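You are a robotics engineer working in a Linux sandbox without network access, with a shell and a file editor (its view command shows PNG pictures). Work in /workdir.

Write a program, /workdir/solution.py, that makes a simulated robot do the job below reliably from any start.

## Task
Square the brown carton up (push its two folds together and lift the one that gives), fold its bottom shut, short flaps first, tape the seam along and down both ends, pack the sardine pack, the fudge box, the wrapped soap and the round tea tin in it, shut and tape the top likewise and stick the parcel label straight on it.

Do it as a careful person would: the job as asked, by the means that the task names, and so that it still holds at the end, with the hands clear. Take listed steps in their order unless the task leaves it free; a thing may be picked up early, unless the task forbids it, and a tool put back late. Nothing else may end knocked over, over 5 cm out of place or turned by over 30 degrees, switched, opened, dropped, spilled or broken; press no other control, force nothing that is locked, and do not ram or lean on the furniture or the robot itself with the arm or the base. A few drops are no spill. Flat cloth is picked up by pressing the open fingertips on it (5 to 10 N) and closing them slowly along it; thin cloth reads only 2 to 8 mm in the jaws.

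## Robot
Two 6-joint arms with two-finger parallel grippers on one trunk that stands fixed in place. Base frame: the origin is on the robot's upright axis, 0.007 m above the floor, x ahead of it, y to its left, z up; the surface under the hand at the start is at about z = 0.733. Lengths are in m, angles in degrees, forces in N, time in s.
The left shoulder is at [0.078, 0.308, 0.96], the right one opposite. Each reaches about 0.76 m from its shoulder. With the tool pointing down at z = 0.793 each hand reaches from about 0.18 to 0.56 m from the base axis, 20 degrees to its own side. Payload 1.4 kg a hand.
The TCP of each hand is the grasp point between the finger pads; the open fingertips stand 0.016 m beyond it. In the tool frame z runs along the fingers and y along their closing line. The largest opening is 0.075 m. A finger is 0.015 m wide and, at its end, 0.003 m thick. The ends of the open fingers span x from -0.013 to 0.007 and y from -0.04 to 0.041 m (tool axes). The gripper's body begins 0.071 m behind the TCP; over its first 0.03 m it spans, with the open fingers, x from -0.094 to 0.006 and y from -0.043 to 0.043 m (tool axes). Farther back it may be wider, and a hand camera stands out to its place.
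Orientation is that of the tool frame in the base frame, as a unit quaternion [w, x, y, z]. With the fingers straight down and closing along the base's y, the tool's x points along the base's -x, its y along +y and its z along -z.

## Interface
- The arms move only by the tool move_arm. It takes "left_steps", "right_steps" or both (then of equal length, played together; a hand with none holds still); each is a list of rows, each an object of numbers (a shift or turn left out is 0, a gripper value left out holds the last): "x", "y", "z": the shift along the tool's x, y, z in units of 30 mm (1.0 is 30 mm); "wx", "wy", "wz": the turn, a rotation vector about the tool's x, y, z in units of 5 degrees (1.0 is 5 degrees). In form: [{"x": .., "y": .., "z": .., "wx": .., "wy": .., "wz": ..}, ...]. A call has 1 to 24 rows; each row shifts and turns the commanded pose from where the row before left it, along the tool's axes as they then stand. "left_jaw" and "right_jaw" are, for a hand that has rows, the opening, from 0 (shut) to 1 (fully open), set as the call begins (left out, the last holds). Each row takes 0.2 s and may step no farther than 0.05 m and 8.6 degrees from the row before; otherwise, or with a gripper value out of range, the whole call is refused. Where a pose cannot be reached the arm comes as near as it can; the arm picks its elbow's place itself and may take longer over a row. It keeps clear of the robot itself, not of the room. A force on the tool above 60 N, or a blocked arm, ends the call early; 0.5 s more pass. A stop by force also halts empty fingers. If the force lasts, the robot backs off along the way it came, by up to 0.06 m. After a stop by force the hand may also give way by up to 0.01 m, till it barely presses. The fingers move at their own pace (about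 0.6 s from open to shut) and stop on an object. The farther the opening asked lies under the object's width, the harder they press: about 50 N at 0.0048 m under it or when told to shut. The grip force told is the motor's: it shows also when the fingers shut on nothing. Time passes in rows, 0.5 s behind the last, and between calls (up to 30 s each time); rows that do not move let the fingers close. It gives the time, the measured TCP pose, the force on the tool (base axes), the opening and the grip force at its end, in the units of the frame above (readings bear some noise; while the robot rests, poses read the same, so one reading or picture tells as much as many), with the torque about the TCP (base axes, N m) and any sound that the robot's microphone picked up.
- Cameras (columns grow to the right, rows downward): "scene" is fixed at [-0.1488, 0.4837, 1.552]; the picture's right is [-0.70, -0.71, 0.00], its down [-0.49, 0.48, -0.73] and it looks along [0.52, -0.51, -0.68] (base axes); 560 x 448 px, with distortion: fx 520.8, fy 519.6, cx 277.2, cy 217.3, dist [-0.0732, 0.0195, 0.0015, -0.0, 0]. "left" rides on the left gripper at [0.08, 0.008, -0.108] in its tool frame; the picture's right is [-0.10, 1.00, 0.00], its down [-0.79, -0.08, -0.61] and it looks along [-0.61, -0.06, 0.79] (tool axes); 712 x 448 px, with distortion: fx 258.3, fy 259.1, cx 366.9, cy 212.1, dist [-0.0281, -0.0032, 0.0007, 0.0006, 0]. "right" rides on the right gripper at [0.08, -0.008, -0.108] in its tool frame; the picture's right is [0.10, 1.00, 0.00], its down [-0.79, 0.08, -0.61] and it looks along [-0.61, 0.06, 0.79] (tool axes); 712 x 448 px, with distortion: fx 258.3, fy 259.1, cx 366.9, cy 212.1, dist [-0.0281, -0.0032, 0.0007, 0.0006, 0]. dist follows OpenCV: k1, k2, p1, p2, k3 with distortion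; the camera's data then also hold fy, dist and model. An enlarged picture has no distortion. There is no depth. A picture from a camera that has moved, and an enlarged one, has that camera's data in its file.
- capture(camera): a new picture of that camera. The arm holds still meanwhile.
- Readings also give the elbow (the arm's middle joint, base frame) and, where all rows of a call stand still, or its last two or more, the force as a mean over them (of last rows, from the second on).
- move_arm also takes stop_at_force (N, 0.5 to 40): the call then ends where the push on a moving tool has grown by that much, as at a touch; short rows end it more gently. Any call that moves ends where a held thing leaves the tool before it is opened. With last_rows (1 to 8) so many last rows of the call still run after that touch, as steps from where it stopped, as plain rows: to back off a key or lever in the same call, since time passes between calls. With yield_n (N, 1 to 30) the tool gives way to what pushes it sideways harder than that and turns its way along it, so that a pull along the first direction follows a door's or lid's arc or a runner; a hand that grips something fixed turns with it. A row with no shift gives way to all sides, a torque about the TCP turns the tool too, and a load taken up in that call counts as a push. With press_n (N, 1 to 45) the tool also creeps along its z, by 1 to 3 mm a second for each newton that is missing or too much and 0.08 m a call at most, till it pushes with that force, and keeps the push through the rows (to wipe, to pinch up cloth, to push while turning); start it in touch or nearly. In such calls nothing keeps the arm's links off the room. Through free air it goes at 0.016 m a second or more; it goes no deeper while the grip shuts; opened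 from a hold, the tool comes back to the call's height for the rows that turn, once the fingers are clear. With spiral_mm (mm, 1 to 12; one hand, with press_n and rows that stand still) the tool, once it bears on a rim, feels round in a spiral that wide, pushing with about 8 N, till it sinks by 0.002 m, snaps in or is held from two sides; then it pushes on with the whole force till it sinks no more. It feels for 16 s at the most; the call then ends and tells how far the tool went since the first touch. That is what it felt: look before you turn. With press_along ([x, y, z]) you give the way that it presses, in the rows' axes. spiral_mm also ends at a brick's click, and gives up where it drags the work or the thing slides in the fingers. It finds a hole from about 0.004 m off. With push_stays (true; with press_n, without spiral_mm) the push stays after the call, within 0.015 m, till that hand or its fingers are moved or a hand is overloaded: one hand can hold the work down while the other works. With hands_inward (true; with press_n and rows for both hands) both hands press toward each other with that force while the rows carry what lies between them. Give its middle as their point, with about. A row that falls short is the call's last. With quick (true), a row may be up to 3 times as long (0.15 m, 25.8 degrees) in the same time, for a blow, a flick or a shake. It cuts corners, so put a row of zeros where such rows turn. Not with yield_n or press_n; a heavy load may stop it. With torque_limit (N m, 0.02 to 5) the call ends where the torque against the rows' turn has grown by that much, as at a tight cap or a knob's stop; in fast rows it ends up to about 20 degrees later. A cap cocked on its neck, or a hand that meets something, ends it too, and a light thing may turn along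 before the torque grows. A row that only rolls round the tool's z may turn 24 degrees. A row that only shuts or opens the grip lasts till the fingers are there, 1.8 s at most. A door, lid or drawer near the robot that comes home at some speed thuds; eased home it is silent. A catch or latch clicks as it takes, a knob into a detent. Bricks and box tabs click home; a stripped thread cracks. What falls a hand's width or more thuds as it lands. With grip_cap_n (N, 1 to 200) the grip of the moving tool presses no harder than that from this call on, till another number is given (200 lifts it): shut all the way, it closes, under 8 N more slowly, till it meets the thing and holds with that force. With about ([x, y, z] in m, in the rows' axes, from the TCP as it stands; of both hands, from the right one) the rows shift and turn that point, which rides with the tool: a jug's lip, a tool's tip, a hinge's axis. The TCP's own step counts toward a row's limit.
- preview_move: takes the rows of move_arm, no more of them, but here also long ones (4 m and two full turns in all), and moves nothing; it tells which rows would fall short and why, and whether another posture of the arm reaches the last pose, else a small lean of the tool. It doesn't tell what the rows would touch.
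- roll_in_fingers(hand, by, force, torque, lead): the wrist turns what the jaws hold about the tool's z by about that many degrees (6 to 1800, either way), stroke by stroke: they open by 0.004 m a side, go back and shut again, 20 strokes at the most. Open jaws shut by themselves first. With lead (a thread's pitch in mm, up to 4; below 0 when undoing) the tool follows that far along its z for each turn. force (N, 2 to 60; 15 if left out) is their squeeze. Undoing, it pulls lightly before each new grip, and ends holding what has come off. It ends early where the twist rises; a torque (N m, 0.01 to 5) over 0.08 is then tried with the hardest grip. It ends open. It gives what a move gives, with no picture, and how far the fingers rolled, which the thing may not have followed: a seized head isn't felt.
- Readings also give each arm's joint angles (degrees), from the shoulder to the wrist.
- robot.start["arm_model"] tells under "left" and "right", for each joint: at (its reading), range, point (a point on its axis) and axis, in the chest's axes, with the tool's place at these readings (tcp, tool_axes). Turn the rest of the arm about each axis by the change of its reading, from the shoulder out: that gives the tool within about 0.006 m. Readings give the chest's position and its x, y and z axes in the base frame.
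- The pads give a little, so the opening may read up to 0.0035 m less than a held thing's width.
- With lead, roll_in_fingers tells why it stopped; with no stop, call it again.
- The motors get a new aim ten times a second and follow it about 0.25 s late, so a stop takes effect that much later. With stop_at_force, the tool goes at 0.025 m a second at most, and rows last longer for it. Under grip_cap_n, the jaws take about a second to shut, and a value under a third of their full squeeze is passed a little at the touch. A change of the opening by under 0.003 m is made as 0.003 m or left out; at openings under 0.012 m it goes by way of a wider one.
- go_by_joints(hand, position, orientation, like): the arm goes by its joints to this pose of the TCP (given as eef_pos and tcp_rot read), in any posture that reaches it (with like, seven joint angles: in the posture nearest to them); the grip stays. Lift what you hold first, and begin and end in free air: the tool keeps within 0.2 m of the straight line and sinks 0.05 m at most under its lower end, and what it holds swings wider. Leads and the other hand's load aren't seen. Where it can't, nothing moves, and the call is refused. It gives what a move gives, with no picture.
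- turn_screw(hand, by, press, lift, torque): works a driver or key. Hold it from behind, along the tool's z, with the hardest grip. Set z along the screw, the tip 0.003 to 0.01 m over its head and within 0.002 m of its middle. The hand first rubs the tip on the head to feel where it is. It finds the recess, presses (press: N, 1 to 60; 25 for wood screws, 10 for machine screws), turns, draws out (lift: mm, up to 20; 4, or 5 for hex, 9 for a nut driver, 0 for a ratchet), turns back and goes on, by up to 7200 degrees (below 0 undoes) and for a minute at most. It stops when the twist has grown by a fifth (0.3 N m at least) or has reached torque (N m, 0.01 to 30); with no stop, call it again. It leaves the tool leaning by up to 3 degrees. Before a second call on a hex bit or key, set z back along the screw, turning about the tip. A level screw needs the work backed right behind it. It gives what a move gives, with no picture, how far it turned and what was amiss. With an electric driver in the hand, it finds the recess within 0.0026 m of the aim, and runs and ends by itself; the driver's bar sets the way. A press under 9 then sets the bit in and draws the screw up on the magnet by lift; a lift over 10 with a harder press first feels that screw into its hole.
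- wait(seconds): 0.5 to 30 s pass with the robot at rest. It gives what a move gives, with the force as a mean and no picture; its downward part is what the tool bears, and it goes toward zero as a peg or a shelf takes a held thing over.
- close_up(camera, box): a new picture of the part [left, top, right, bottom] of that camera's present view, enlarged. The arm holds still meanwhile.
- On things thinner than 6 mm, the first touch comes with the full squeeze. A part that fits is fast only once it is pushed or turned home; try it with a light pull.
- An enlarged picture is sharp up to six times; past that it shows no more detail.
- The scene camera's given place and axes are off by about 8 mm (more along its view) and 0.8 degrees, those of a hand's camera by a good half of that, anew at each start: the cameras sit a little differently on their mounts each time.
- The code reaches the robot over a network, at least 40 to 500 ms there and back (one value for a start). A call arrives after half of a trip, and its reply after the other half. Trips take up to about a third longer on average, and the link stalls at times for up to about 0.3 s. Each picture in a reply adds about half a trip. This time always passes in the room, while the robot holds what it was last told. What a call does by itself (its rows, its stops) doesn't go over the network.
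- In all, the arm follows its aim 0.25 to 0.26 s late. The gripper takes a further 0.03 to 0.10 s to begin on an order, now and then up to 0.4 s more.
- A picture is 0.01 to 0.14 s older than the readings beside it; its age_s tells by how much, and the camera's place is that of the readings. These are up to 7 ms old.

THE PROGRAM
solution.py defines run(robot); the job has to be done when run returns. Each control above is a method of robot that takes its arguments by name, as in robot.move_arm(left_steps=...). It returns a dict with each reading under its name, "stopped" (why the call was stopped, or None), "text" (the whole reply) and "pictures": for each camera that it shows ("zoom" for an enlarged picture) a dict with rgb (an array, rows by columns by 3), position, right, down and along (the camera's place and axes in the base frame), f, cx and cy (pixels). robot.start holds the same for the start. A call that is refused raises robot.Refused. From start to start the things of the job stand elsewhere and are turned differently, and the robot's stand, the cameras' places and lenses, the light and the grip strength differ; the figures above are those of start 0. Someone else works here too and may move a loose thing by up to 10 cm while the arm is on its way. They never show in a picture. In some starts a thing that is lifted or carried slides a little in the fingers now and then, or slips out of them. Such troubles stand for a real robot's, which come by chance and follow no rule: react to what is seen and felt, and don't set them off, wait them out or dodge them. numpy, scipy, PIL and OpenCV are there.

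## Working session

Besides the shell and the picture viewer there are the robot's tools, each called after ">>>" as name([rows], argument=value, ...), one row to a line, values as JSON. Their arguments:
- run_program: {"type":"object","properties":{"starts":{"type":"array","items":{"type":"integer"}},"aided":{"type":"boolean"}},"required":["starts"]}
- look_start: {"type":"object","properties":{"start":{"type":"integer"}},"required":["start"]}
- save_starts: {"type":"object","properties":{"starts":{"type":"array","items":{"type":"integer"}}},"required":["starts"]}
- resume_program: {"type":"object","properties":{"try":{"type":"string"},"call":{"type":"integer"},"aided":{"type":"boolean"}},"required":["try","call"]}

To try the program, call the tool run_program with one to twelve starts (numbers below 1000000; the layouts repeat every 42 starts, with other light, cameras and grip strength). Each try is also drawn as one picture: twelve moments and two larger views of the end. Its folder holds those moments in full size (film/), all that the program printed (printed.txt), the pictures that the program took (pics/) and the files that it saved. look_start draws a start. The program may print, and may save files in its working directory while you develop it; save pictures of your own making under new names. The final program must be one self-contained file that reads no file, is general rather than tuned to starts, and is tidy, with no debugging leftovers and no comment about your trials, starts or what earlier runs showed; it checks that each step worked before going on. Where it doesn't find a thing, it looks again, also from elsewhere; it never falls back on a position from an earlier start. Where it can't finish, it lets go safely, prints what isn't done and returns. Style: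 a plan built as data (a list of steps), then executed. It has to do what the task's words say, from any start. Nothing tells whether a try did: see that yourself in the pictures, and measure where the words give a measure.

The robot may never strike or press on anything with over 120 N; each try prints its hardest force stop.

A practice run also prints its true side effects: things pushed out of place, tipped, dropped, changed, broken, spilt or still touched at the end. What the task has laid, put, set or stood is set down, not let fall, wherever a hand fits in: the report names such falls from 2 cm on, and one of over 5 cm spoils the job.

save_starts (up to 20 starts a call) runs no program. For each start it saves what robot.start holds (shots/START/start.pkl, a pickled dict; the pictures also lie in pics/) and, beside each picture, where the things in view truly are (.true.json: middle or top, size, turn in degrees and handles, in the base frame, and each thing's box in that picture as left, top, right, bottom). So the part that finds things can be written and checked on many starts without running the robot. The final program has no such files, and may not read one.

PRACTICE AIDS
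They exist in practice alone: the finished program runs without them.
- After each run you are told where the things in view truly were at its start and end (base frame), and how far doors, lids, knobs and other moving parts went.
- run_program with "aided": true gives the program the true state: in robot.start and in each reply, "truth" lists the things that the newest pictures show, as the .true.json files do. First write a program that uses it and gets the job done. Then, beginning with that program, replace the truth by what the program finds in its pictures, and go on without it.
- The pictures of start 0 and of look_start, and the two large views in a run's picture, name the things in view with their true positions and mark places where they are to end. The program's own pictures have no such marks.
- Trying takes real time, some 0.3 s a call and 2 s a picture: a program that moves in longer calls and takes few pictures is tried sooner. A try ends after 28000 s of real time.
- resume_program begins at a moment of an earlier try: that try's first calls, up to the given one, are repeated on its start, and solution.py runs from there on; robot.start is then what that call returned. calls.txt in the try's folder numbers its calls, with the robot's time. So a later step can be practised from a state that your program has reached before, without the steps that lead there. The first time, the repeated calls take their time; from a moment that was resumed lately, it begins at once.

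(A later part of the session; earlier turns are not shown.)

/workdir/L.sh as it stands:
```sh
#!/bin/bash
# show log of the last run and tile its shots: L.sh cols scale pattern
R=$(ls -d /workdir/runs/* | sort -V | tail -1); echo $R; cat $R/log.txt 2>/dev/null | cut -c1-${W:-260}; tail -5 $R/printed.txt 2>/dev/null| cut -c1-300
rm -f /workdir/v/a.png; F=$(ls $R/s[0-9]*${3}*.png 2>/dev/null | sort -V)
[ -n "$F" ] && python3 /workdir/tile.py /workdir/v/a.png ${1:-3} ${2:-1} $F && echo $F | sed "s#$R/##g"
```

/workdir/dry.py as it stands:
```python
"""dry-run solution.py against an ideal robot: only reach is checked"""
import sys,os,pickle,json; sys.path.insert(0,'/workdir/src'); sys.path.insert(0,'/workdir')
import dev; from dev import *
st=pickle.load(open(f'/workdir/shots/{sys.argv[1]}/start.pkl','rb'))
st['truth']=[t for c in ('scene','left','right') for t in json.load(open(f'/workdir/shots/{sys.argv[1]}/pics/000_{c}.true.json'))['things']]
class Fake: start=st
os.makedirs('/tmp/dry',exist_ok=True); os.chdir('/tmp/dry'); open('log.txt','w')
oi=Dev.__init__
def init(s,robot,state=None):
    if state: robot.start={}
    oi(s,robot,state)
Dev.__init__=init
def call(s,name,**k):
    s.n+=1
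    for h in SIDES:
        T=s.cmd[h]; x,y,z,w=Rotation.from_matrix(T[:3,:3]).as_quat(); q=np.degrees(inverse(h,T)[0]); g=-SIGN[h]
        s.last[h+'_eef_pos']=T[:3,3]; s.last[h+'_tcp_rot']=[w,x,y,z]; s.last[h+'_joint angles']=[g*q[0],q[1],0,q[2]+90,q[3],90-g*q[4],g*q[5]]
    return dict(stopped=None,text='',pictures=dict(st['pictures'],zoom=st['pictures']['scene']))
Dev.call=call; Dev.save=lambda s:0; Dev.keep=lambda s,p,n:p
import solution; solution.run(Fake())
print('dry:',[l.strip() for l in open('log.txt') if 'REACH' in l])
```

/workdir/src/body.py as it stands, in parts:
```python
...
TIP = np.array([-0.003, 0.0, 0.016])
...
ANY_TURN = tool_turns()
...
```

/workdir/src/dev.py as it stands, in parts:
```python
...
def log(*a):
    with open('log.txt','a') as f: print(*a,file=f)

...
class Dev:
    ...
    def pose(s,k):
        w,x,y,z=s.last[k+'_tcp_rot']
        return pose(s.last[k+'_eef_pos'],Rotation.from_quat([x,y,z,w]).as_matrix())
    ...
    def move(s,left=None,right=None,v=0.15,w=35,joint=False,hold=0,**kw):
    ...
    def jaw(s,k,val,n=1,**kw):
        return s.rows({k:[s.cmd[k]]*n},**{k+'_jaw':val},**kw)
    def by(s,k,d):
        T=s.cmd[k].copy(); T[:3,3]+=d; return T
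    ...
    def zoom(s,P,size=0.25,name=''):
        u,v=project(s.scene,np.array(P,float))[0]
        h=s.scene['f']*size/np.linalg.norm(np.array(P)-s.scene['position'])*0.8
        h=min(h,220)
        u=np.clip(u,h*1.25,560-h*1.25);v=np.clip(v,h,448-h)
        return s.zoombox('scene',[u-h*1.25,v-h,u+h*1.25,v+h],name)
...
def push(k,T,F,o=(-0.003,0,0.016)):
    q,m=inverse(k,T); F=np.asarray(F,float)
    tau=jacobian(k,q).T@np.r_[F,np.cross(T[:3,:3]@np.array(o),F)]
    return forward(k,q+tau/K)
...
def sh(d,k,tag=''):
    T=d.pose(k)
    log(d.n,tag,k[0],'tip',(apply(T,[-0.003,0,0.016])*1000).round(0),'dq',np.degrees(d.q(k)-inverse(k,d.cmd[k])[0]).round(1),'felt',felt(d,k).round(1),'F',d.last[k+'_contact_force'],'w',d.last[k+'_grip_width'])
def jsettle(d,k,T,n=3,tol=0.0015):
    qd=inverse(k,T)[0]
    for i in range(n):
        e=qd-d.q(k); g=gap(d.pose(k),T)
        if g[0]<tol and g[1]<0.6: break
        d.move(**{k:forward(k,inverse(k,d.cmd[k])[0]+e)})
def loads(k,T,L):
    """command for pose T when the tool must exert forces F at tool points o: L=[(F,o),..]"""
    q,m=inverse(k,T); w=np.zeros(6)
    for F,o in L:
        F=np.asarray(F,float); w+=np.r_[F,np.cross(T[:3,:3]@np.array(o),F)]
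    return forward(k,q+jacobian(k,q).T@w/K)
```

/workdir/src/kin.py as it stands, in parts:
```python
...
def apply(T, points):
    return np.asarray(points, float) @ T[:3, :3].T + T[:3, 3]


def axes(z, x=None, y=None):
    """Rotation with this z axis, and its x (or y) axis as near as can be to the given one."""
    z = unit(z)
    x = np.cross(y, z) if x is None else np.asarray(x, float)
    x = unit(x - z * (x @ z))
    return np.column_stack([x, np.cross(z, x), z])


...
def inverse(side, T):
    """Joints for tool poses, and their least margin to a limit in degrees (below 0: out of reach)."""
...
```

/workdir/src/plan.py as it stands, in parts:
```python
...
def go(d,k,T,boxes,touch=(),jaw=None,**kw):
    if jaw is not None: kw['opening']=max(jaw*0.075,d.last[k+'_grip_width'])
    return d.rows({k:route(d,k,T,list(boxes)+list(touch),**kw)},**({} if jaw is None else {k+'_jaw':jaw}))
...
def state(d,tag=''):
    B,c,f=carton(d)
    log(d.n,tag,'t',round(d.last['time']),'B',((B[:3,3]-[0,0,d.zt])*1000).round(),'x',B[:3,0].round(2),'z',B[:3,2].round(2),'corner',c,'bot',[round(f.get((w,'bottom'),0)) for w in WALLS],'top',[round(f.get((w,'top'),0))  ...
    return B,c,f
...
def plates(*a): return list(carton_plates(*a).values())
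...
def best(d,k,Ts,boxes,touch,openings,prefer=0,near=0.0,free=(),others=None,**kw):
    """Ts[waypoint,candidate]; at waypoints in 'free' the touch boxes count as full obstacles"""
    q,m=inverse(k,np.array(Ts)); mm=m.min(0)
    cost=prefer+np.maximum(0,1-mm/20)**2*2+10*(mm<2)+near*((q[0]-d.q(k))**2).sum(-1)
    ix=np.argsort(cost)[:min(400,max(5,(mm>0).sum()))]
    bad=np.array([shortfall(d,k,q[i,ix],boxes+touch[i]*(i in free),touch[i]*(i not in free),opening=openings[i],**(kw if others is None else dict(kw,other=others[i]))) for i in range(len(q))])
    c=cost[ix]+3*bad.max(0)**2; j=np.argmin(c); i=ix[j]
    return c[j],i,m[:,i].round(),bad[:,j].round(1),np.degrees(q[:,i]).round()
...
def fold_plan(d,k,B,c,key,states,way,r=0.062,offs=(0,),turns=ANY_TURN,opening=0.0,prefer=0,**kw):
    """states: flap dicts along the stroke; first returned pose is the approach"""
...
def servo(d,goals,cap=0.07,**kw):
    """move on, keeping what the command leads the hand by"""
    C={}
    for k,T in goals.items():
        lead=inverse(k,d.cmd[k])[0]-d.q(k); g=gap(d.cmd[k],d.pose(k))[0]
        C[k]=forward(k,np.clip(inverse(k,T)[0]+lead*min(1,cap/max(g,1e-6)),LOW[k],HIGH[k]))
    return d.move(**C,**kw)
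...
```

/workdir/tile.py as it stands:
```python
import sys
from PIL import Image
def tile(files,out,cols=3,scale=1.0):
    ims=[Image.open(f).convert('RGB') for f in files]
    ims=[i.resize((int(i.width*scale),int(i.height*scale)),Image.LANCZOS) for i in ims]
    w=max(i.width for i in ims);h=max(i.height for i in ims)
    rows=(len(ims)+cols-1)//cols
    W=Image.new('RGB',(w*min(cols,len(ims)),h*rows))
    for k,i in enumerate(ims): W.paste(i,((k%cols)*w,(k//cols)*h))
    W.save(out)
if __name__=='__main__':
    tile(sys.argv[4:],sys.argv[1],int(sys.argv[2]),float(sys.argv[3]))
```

View /workdir/v/a.png

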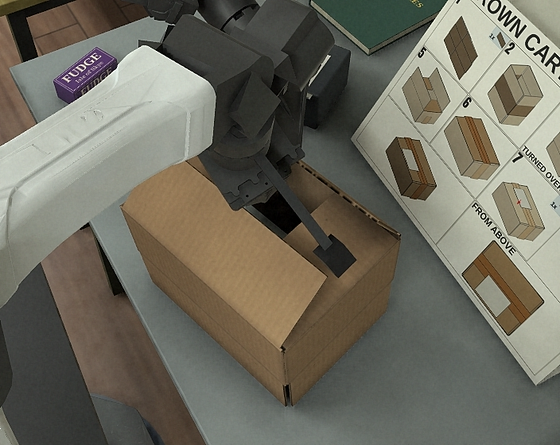

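```bash
cd /workdir
cat > solution.py <<'E'
import sys; sys.path.insert(0,'/workdir/src')
from plan import *
def run(robot):
    d=Dev(robot,'033_start9/st110.pkl'); zt=d.zt; W=d.W; P=[0.41,-0.11,0.9]; e='bottom'
    d.move(left=pose([0.03,0.09,0.05])@d.cmd['left'],right=pose([0,-0.06,0.03])@d.cmd['right']); B,c,f=state(d)
    R,_=fold_plan(d,'right',B,90,('front',e),[{**f,('front',e):a} for a in (55,90)],1,r=0.045,offs=(-0.07,),other=False,prefer=10*np.maximum(0,0.45-ANY_TURN[:,1,2])**2)
    go(d,'right',R[0],W,plates(B,c,f)); d.move(right=[R[1],push('right',R[2],-12*Z)],v=0.08); B,c,f=state(d)
    A=(28,45,60,75,90,96)
    L,_=fold_plan(d,'left',B,90,('back',e),[{**f,('back',e):a} for a in A],1,r=0.06,offs=(0.03,0.05))
    go(d,'left',pose(0.03*Z)@L[0],W,plates(B,c,f)); d.move(left=L[0])
    for T in L[1:]: servo(d,{'left':T},cap=0.03); state(d); sh(d,'left')
    d.call('wait',seconds=5)
    d.move(left=pose(0.08*Z)@L[-1],right=pose([0,-0.05,0.09])@R[-1]); B,c,f=state(d); d.zoom(P,0.3)
    # hold both with open jaws
    Rs=np.concatenate([B[:3,:3]@axes(Z,y=s*Y)@rot(Y,np.arange(-60,61,10)) for s in (1,-1)])
    p=apply(B,[0.05,0,-0.0545]); Ts=np.array([pose(p+h*Z-Rs@TIP,Rs) for h in (0.08,0)])
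    r=best(d,'left',Ts,W,[plates(B,90,{k:90*(k[1]==e) for k in f})]*2,[.075]*2,prefer=3*(Rs[:,1,2]+0.55)**2); log(r); H=d.H=Ts[1,r[1]]
    go(d,'left',Ts[0,r[1]],W,plates(B,c,f),jaw=1); jsettle(d,'left',pose(0.06*Z)@H); servo(d,{'left':pose(0.03*Z)@H}); servo(d,{'left':H}); state(d)
    d.move(left=push('left',H,-14*Z)); B,c,f=state(d); sh(d,'left'); d.zoom(P,0.3)
    g=d.T['blue tape gun']
    G=pose(g['centre'],rot(Z,g['yaw']))@pose([0.1405,-0.0495,0])
    GT=d.GT=pose([-0.195,0.031,-0.004],rot(Y,-20)@axes(-Z,X)); T=G@pose([-.195,.031,0],rot(Z,6))@pose([.195,-.031,0])@GT; log(inverse('right',T))
    go(d,'right',pose(0.09*Z)@T,W,plates(B,c,f),jaw=0.7); jsettle(d,'right',pose(0.07*Z)@T)
    d.move(right=d.by('right',[0,0,-0.065]),v=0.06); jsettle(d,'right',T); d.jaw('right',0,4)
    COM=apply(inv(GT),[-0.115,0.045,0])
    d.move(right=loads('right',pose([-0.05,0,0.17])@T,[(4*Z,COM)]),v=0.1); sh(d,'right'); state(d)
E
python3 dry.py 9; grep -E "reloc|fold|route|^\(" /tmp/dry/log.txt | cut -c1-220
```

```text
dry: []
   fold right ('front', 'bottom') 0.17 [28. 34. 38.] [0. 0. 0.] z [ 0.2   0.43 -0.88] x [ 0.17 -0.9  -0.4 ] off -0.07 back [2. 3.] [ 13. -11.  23.  60.  22. -81.]
   fold left ('back', 'bottom') 0.18 [22. 34. 40. 46. 51. 53. 53.] [0.  0.  0.  0.  0.  0.  0.1] z [ 0.03 -0.76 -0.65] x [ 0.17  0.64 -0.75] off 0.03 back [3. 4. 5. 5. 6. 6.] [-33.  33. -28.  51. -39.  54.]
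(np.float64(0.0036696202824864034), np.int64(2), array([42., 62.]), array([0., 0.]), array([[-47.,  17., -10.,  44., -11.,  21.],
(array([-0.7118,  1.0718, -0.3957,  0.7934,  0.3346,  1.871 ]), np.float64(10.802311974025578))
```

>>> resume_program(try="033_start9", call=110, aided=true)

```text
start 9: the program ran to its end; ended at 271 s after 32 calls; force stops 1, the hardest at 60 N; side effects: gift carton back bottom is still touched; gift gun is still touched; gift carton front bottom is still touched; picture: runs/034_start9/film.png
truly, at the start (base frame, m): brown carton middle [0.442, -0.023, 0.742], turned -98.0 degrees; sardine pack middle [0.343, 0.222, 0.754], turned -174.0 degrees; brown carton inside top [0.398, -0.016, 0.829], turned -98.0 degrees; fudge box middle [0.32, 0.341, 0.76], turned 26.0 degrees; wrapped soap middle [0.438, 0.256, 0.755], turned -89.0 degrees; round tea tin middle [0.519, 0.308, 0.76], turned -158.0 degrees; parcel label middle [0.58, 0.167, 0.815], turned -56.0 degrees; brown carton front bottom flap middle [0.349, -0.01, 0.742], turned to 0.0 degrees (shut 90.0, open 0.0); brown carton left bottom flap middle [0.358, 0.025, 0.749], turned to 0.0 degrees (shut 90.0, open 0.0); brown carton back bottom flap middle [0.325, -0.178, 0.752], turned to 0.0 degrees (shut 90.0, open 0.0); brown carton right bottom flap middle [0.324, -0.213, 0.745], turned to -0.0 degrees (shut 90.0, open 0.0); brown carton left wall middle [0.447, 0.012, 0.749], turned to 2.0 degrees (shut 90.0, open 0.0); brown carton back wall middle [0.418, -0.191, 0.752], turned to 178.0 degrees (shut 90.0, open 0.0); brown carton right wall middle [0.413, -0.226, 0.745], turned to 2.0 degrees (shut 90.0, open 0.0); label feeder middle [0.601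, 0.181, 0.778], turned -56.0 degrees; brown carton front top flap middle [0.535, -0.036, 0.742], turned to 0.0 degrees (shut 90.0, open 0.0)
truly, at the end (base frame, m): brown carton middle [0.287, -0.166, 0.875], turned -57.0 degrees; sardine pack middle [0.343, 0.222, 0.754], turned -174.0 degrees; brown carton inside top [0.36, -0.119, 0.92], turned -57.0 degrees; fudge box middle [0.32, 0.341, 0.76], turned 26.0 degrees; round tea tin middle [0.519, 0.308, 0.76], turned -158.0 degrees; parcel label middle [0.58, 0.167, 0.815], turned -56.0 degrees; brown carton left bottom flap middle [0.317, -0.05, 0.923], turned to 89.8 degrees (shut 90.0, open 0.0); brown carton back bottom flap middle [0.394, -0.091, 0.927], turned to 90.1 degrees (shut 90.0, open 0.0); blue tape gun middle [0.498, -0.516, 0.911], turned 33.0 degrees; brown carton back wall middle [0.431, -0.067, 0.877], turned to 88.3 degrees (shut 90.0, open 0.0); brown carton left wall middle [0.293, -0.014, 0.876], turned to 91.7 degrees (shut 90.0, open 0.0); brown carton front bottom flap middle [0.316, -0.147, 0.952], turned to 53.0 degrees (shut 90.0, open 0.0); brown carton right bottom flap middle [0.4, -0.184, 0.923], turned to 89.8 degrees (shut 90.0, open 0.0); brown carton left top flap middle [0.294, -0.014, 0.786], turned to 0.8 degrees (shut 90.0, open 0.0); brown carton right wall middle [0.425, -0.219, 0.876], turned to 91.7 degrees (shut 90.0, open 0.0); brown carton front top flap middle [0.296, -0.16, 0.782], turned to 12.2 degrees (shut 90.0, open 0.0)
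truly, parts that move: brown carton front bottom flap turns from 90 (shut) to 0 (open) degrees: 0 at the start, -1.7 to 90.3 on the way, 53 at the end; brown carton left bottom flap turns from 90 (shut) to 0 (open) degrees: 0 at the start, 0 to 90 on the way, 89.8 at the end; brown carton back bottom flap turns from 90 (shut) to 0 (open) degrees: 0 at the start, -23.5 to 90.1 on the way, 90.1 at the end; brown carton right bottom flap turns from 90 (shut) to 0 (open) degrees: -0 at the start, -0 to 90 on the way, 89.8 at the end; brown carton left wall turns from 90 (shut) to 0 (open) degrees: 2 at the start, 2 to 92.1 on the way, 91.7 at the end; brown carton back wall turns from 90 (shut) to 0 (open) degrees: 178 at the start, 87.9 to 178 on the way, 88.3 at the end; brown carton right wall turns from 90 (shut) to 0 (open) degrees: 2 at the start, 2 to 92.1 on the way, 91.7 at the end; brown carton front top flap turns from 90 (shut) to 0 (open) degrees: 0 at the start, -11.6 to 15.9 on the way, 12.2 at the end
```

```bash
cd /workdir && ./L.sh 3 1 | grep -v "fold "
```

```text
/workdir/runs/034_start9
111  t 225 B [ 406. -106.  137.] x [-0.34  0.94  0.  ] z [ 0.  0. -1.] corner 88.9 bot [88, 24, 87, 52] top [1, 4, 0, 0]
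113  t 229 B [ 406. -106.  137.] x [-0.34  0.94  0.  ] z [ 0.  0. -1.] corner 88.9 bot [90, 24, 90, 90] top [1, 4, 0, 0]
116  t 235 B [ 407. -105.  137.] x [-0.34  0.94  0.  ] z [ 0.  0. -1.] corner 88.9 bot [90, 27, 90, 90] top [1, 4, 0, -1]
116  l tip [467. -53. 973.] dq [ 0.5  2.8 -2.7  3.3 -0.6  0.3] felt [-1.3  2.6  1.1] F [10.4, -5.2, 2.8] w 0.0
117  t 236 B [ 405. -106.  137.] x [-0.34  0.94 -0.  ] z [ 0. -0. -1.] corner 88.9 bot [90, 30, 90, 90] top [1, 4, 0, 0]
117  l tip [460. -57. 979.] dq [ 1.2  3.  -2.5  0.5  1.3  1.6] felt [ 2.2  2.1 -0.1] F [11.7, -3.3, 1.0] w 0.0
118  t 237 B [ 399. -108.  137.] x [-0.34  0.94 -0.  ] z [ 0. -0. -1.] corner 88.9 bot [90, 38, 90, 90] top [1, 4, 0, 4]
118  l tip [448. -62. 976.] dq [ 1.9  2.3 -2.8 -1.8  3.1  1.9] felt [4.1 2.7 1. ] F [14.7, -2.9, 2.1] w 0.0
119  t 238 B [ 396. -109.  137.] x [-0.34  0.94 -0.  ] z [ 0.  0. -1.] corner 88.9 bot [90, 47, 90, 90] top [1, 4, 0, 6]
119  l tip [439. -65. 971.] dq [ 2.4  0.6 -3.2 -3.   3.9  2.1] felt [3.6 5.1 4.7] F [12.4, 0.3, 5.9] w 0.0
120  t 239 B [ 396. -109.  137.] x [-0.34  0.94 -0.  ] z [ 0.  0. -1.] corner 88.9 bot [90, 62, 90, 90] top [1, 4, 0, 6]
120  l tip [433. -68. 961.] dq [ 2.1 -1.7 -3.4 -2.   3.3  1.5] felt [0.2 7.6 9. ] F [6.7, 3.2, 8.7] w 0.0
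121  t 240 B [ 396. -109.  137.] x [-0.34  0.94 -0.  ] z [ 0.  0. -1.] corner 88.9 bot [90, 69, 90, 90] top [1, 4, 0, 6]
121  l tip [431. -68. 956.] dq [ 1.6 -3.1 -3.2 -1.2  2.6  0.8] felt [-2.2  8.5 11.1] F [1.8, 5.7, 9.1] w 0.0
123  t 247 B [ 385. -114.  137.] x [-0.46  0.89  0.  ] z [ 0.  0. -1.] corner 89.4 bot [88, 40, 87, 53] top [1, 4, 0, 2]
(np.float64(0.0011863164750337744), np.int64(2), array([44., 64.]), array([0., 0.]), array([[-48.,  17.,  -8.,  42.,  -9.,  11.],
       [-48.,  18.,   9.,  24.,  -9.,  11.]]))
130  t 253 B [ 361. -117.  138.] x [-0.52  0.86 -0.  ] z [ 0.06  0.03 -1.  ] corner 92.1 bot [90, 87, 89, 52] top [1, 4, 0, 16]
131  t 255 B [ 359. -117.  136.] x [-0.54  0.84  0.  ] z [ 0.01  0.01 -1.  ] corner 91.7 bot [90, 90, 90, 53] top [1, 4, 0, 12]
131  l tip [368. -67. 937.] dq [  0.1  -5.2  -3.8 -10.7   0.    1.2] felt [-0.1  0.7 14.9] F [-2.1, 2.9, 13.5] w 0.0745
(array([-0.7118,  1.0718, -0.3957,  0.7934,  0.3346,  1.871 ]), np.float64(10.802311974025578))
142  r tip [ 467. -565.  893.] dq [ 0.8  3.4  2.5 -2.5 -5.9  1.3] felt [  4.5  -0.2 -14.6] F [0.0, 0.6, -7.7] w 0.022
142  t 271 B [ 359. -117.  136.] x [-0.54  0.84 -0.  ] z [ 0.01  0.   -1.  ] corner 91.7 bot [90, 90, 90, 53] top [1, 4, 0, 12]
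s124_zscene.png s132_zscene.png
```

View /workdir/v/a.png

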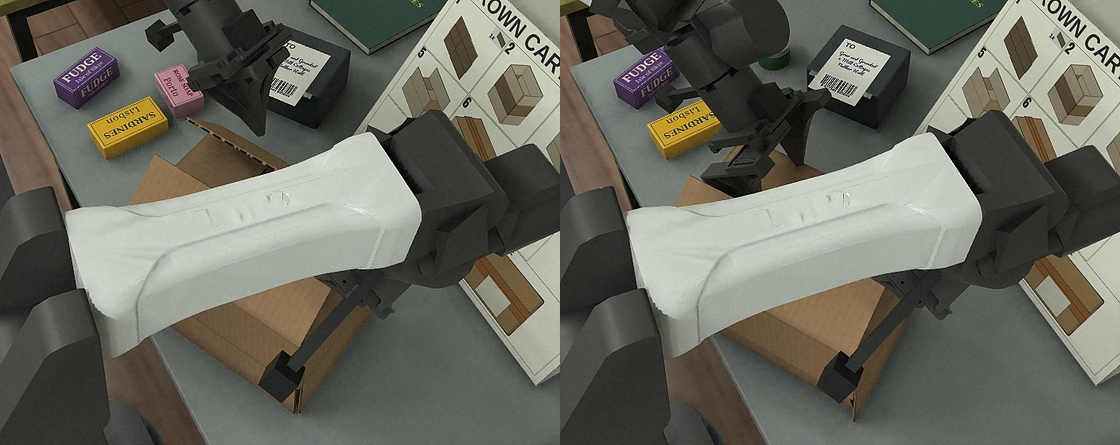

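```bash
cd /workdir && ls && ls src runs && wc -l src/*.py
```

```text
L.sh
dry.py
ov.py
pics
runs
shots
solution.py
src
start0
tile.py
v
runs:
002_start4
003_start4
004_start4
005_start9
006_start9
007_start9
008_start9
009_start9
010_start9
011_start4
012_start4
013_start4
014_start4
015_start4
016_start4
017_start4
018_start9
019_start9
020_start9
021_start9
022_start0
022_start1
022_start10
022_start11
022_start16
022_start18
022_start2
022_start3
022_start5
022_start6
022_start7
022_start8
023_start9
024_start9
025_start9
026_start9
027_start9
028_start9
029_start9
030_start9
031_start9
032_start9
033_start9
034_start9

src:
__pycache__
body.py
dev.py
kin.py
plan.py
   65 src/body.py
  147 src/dev.py
  121 src/kin.py
  199 src/plan.py
  532 total
```

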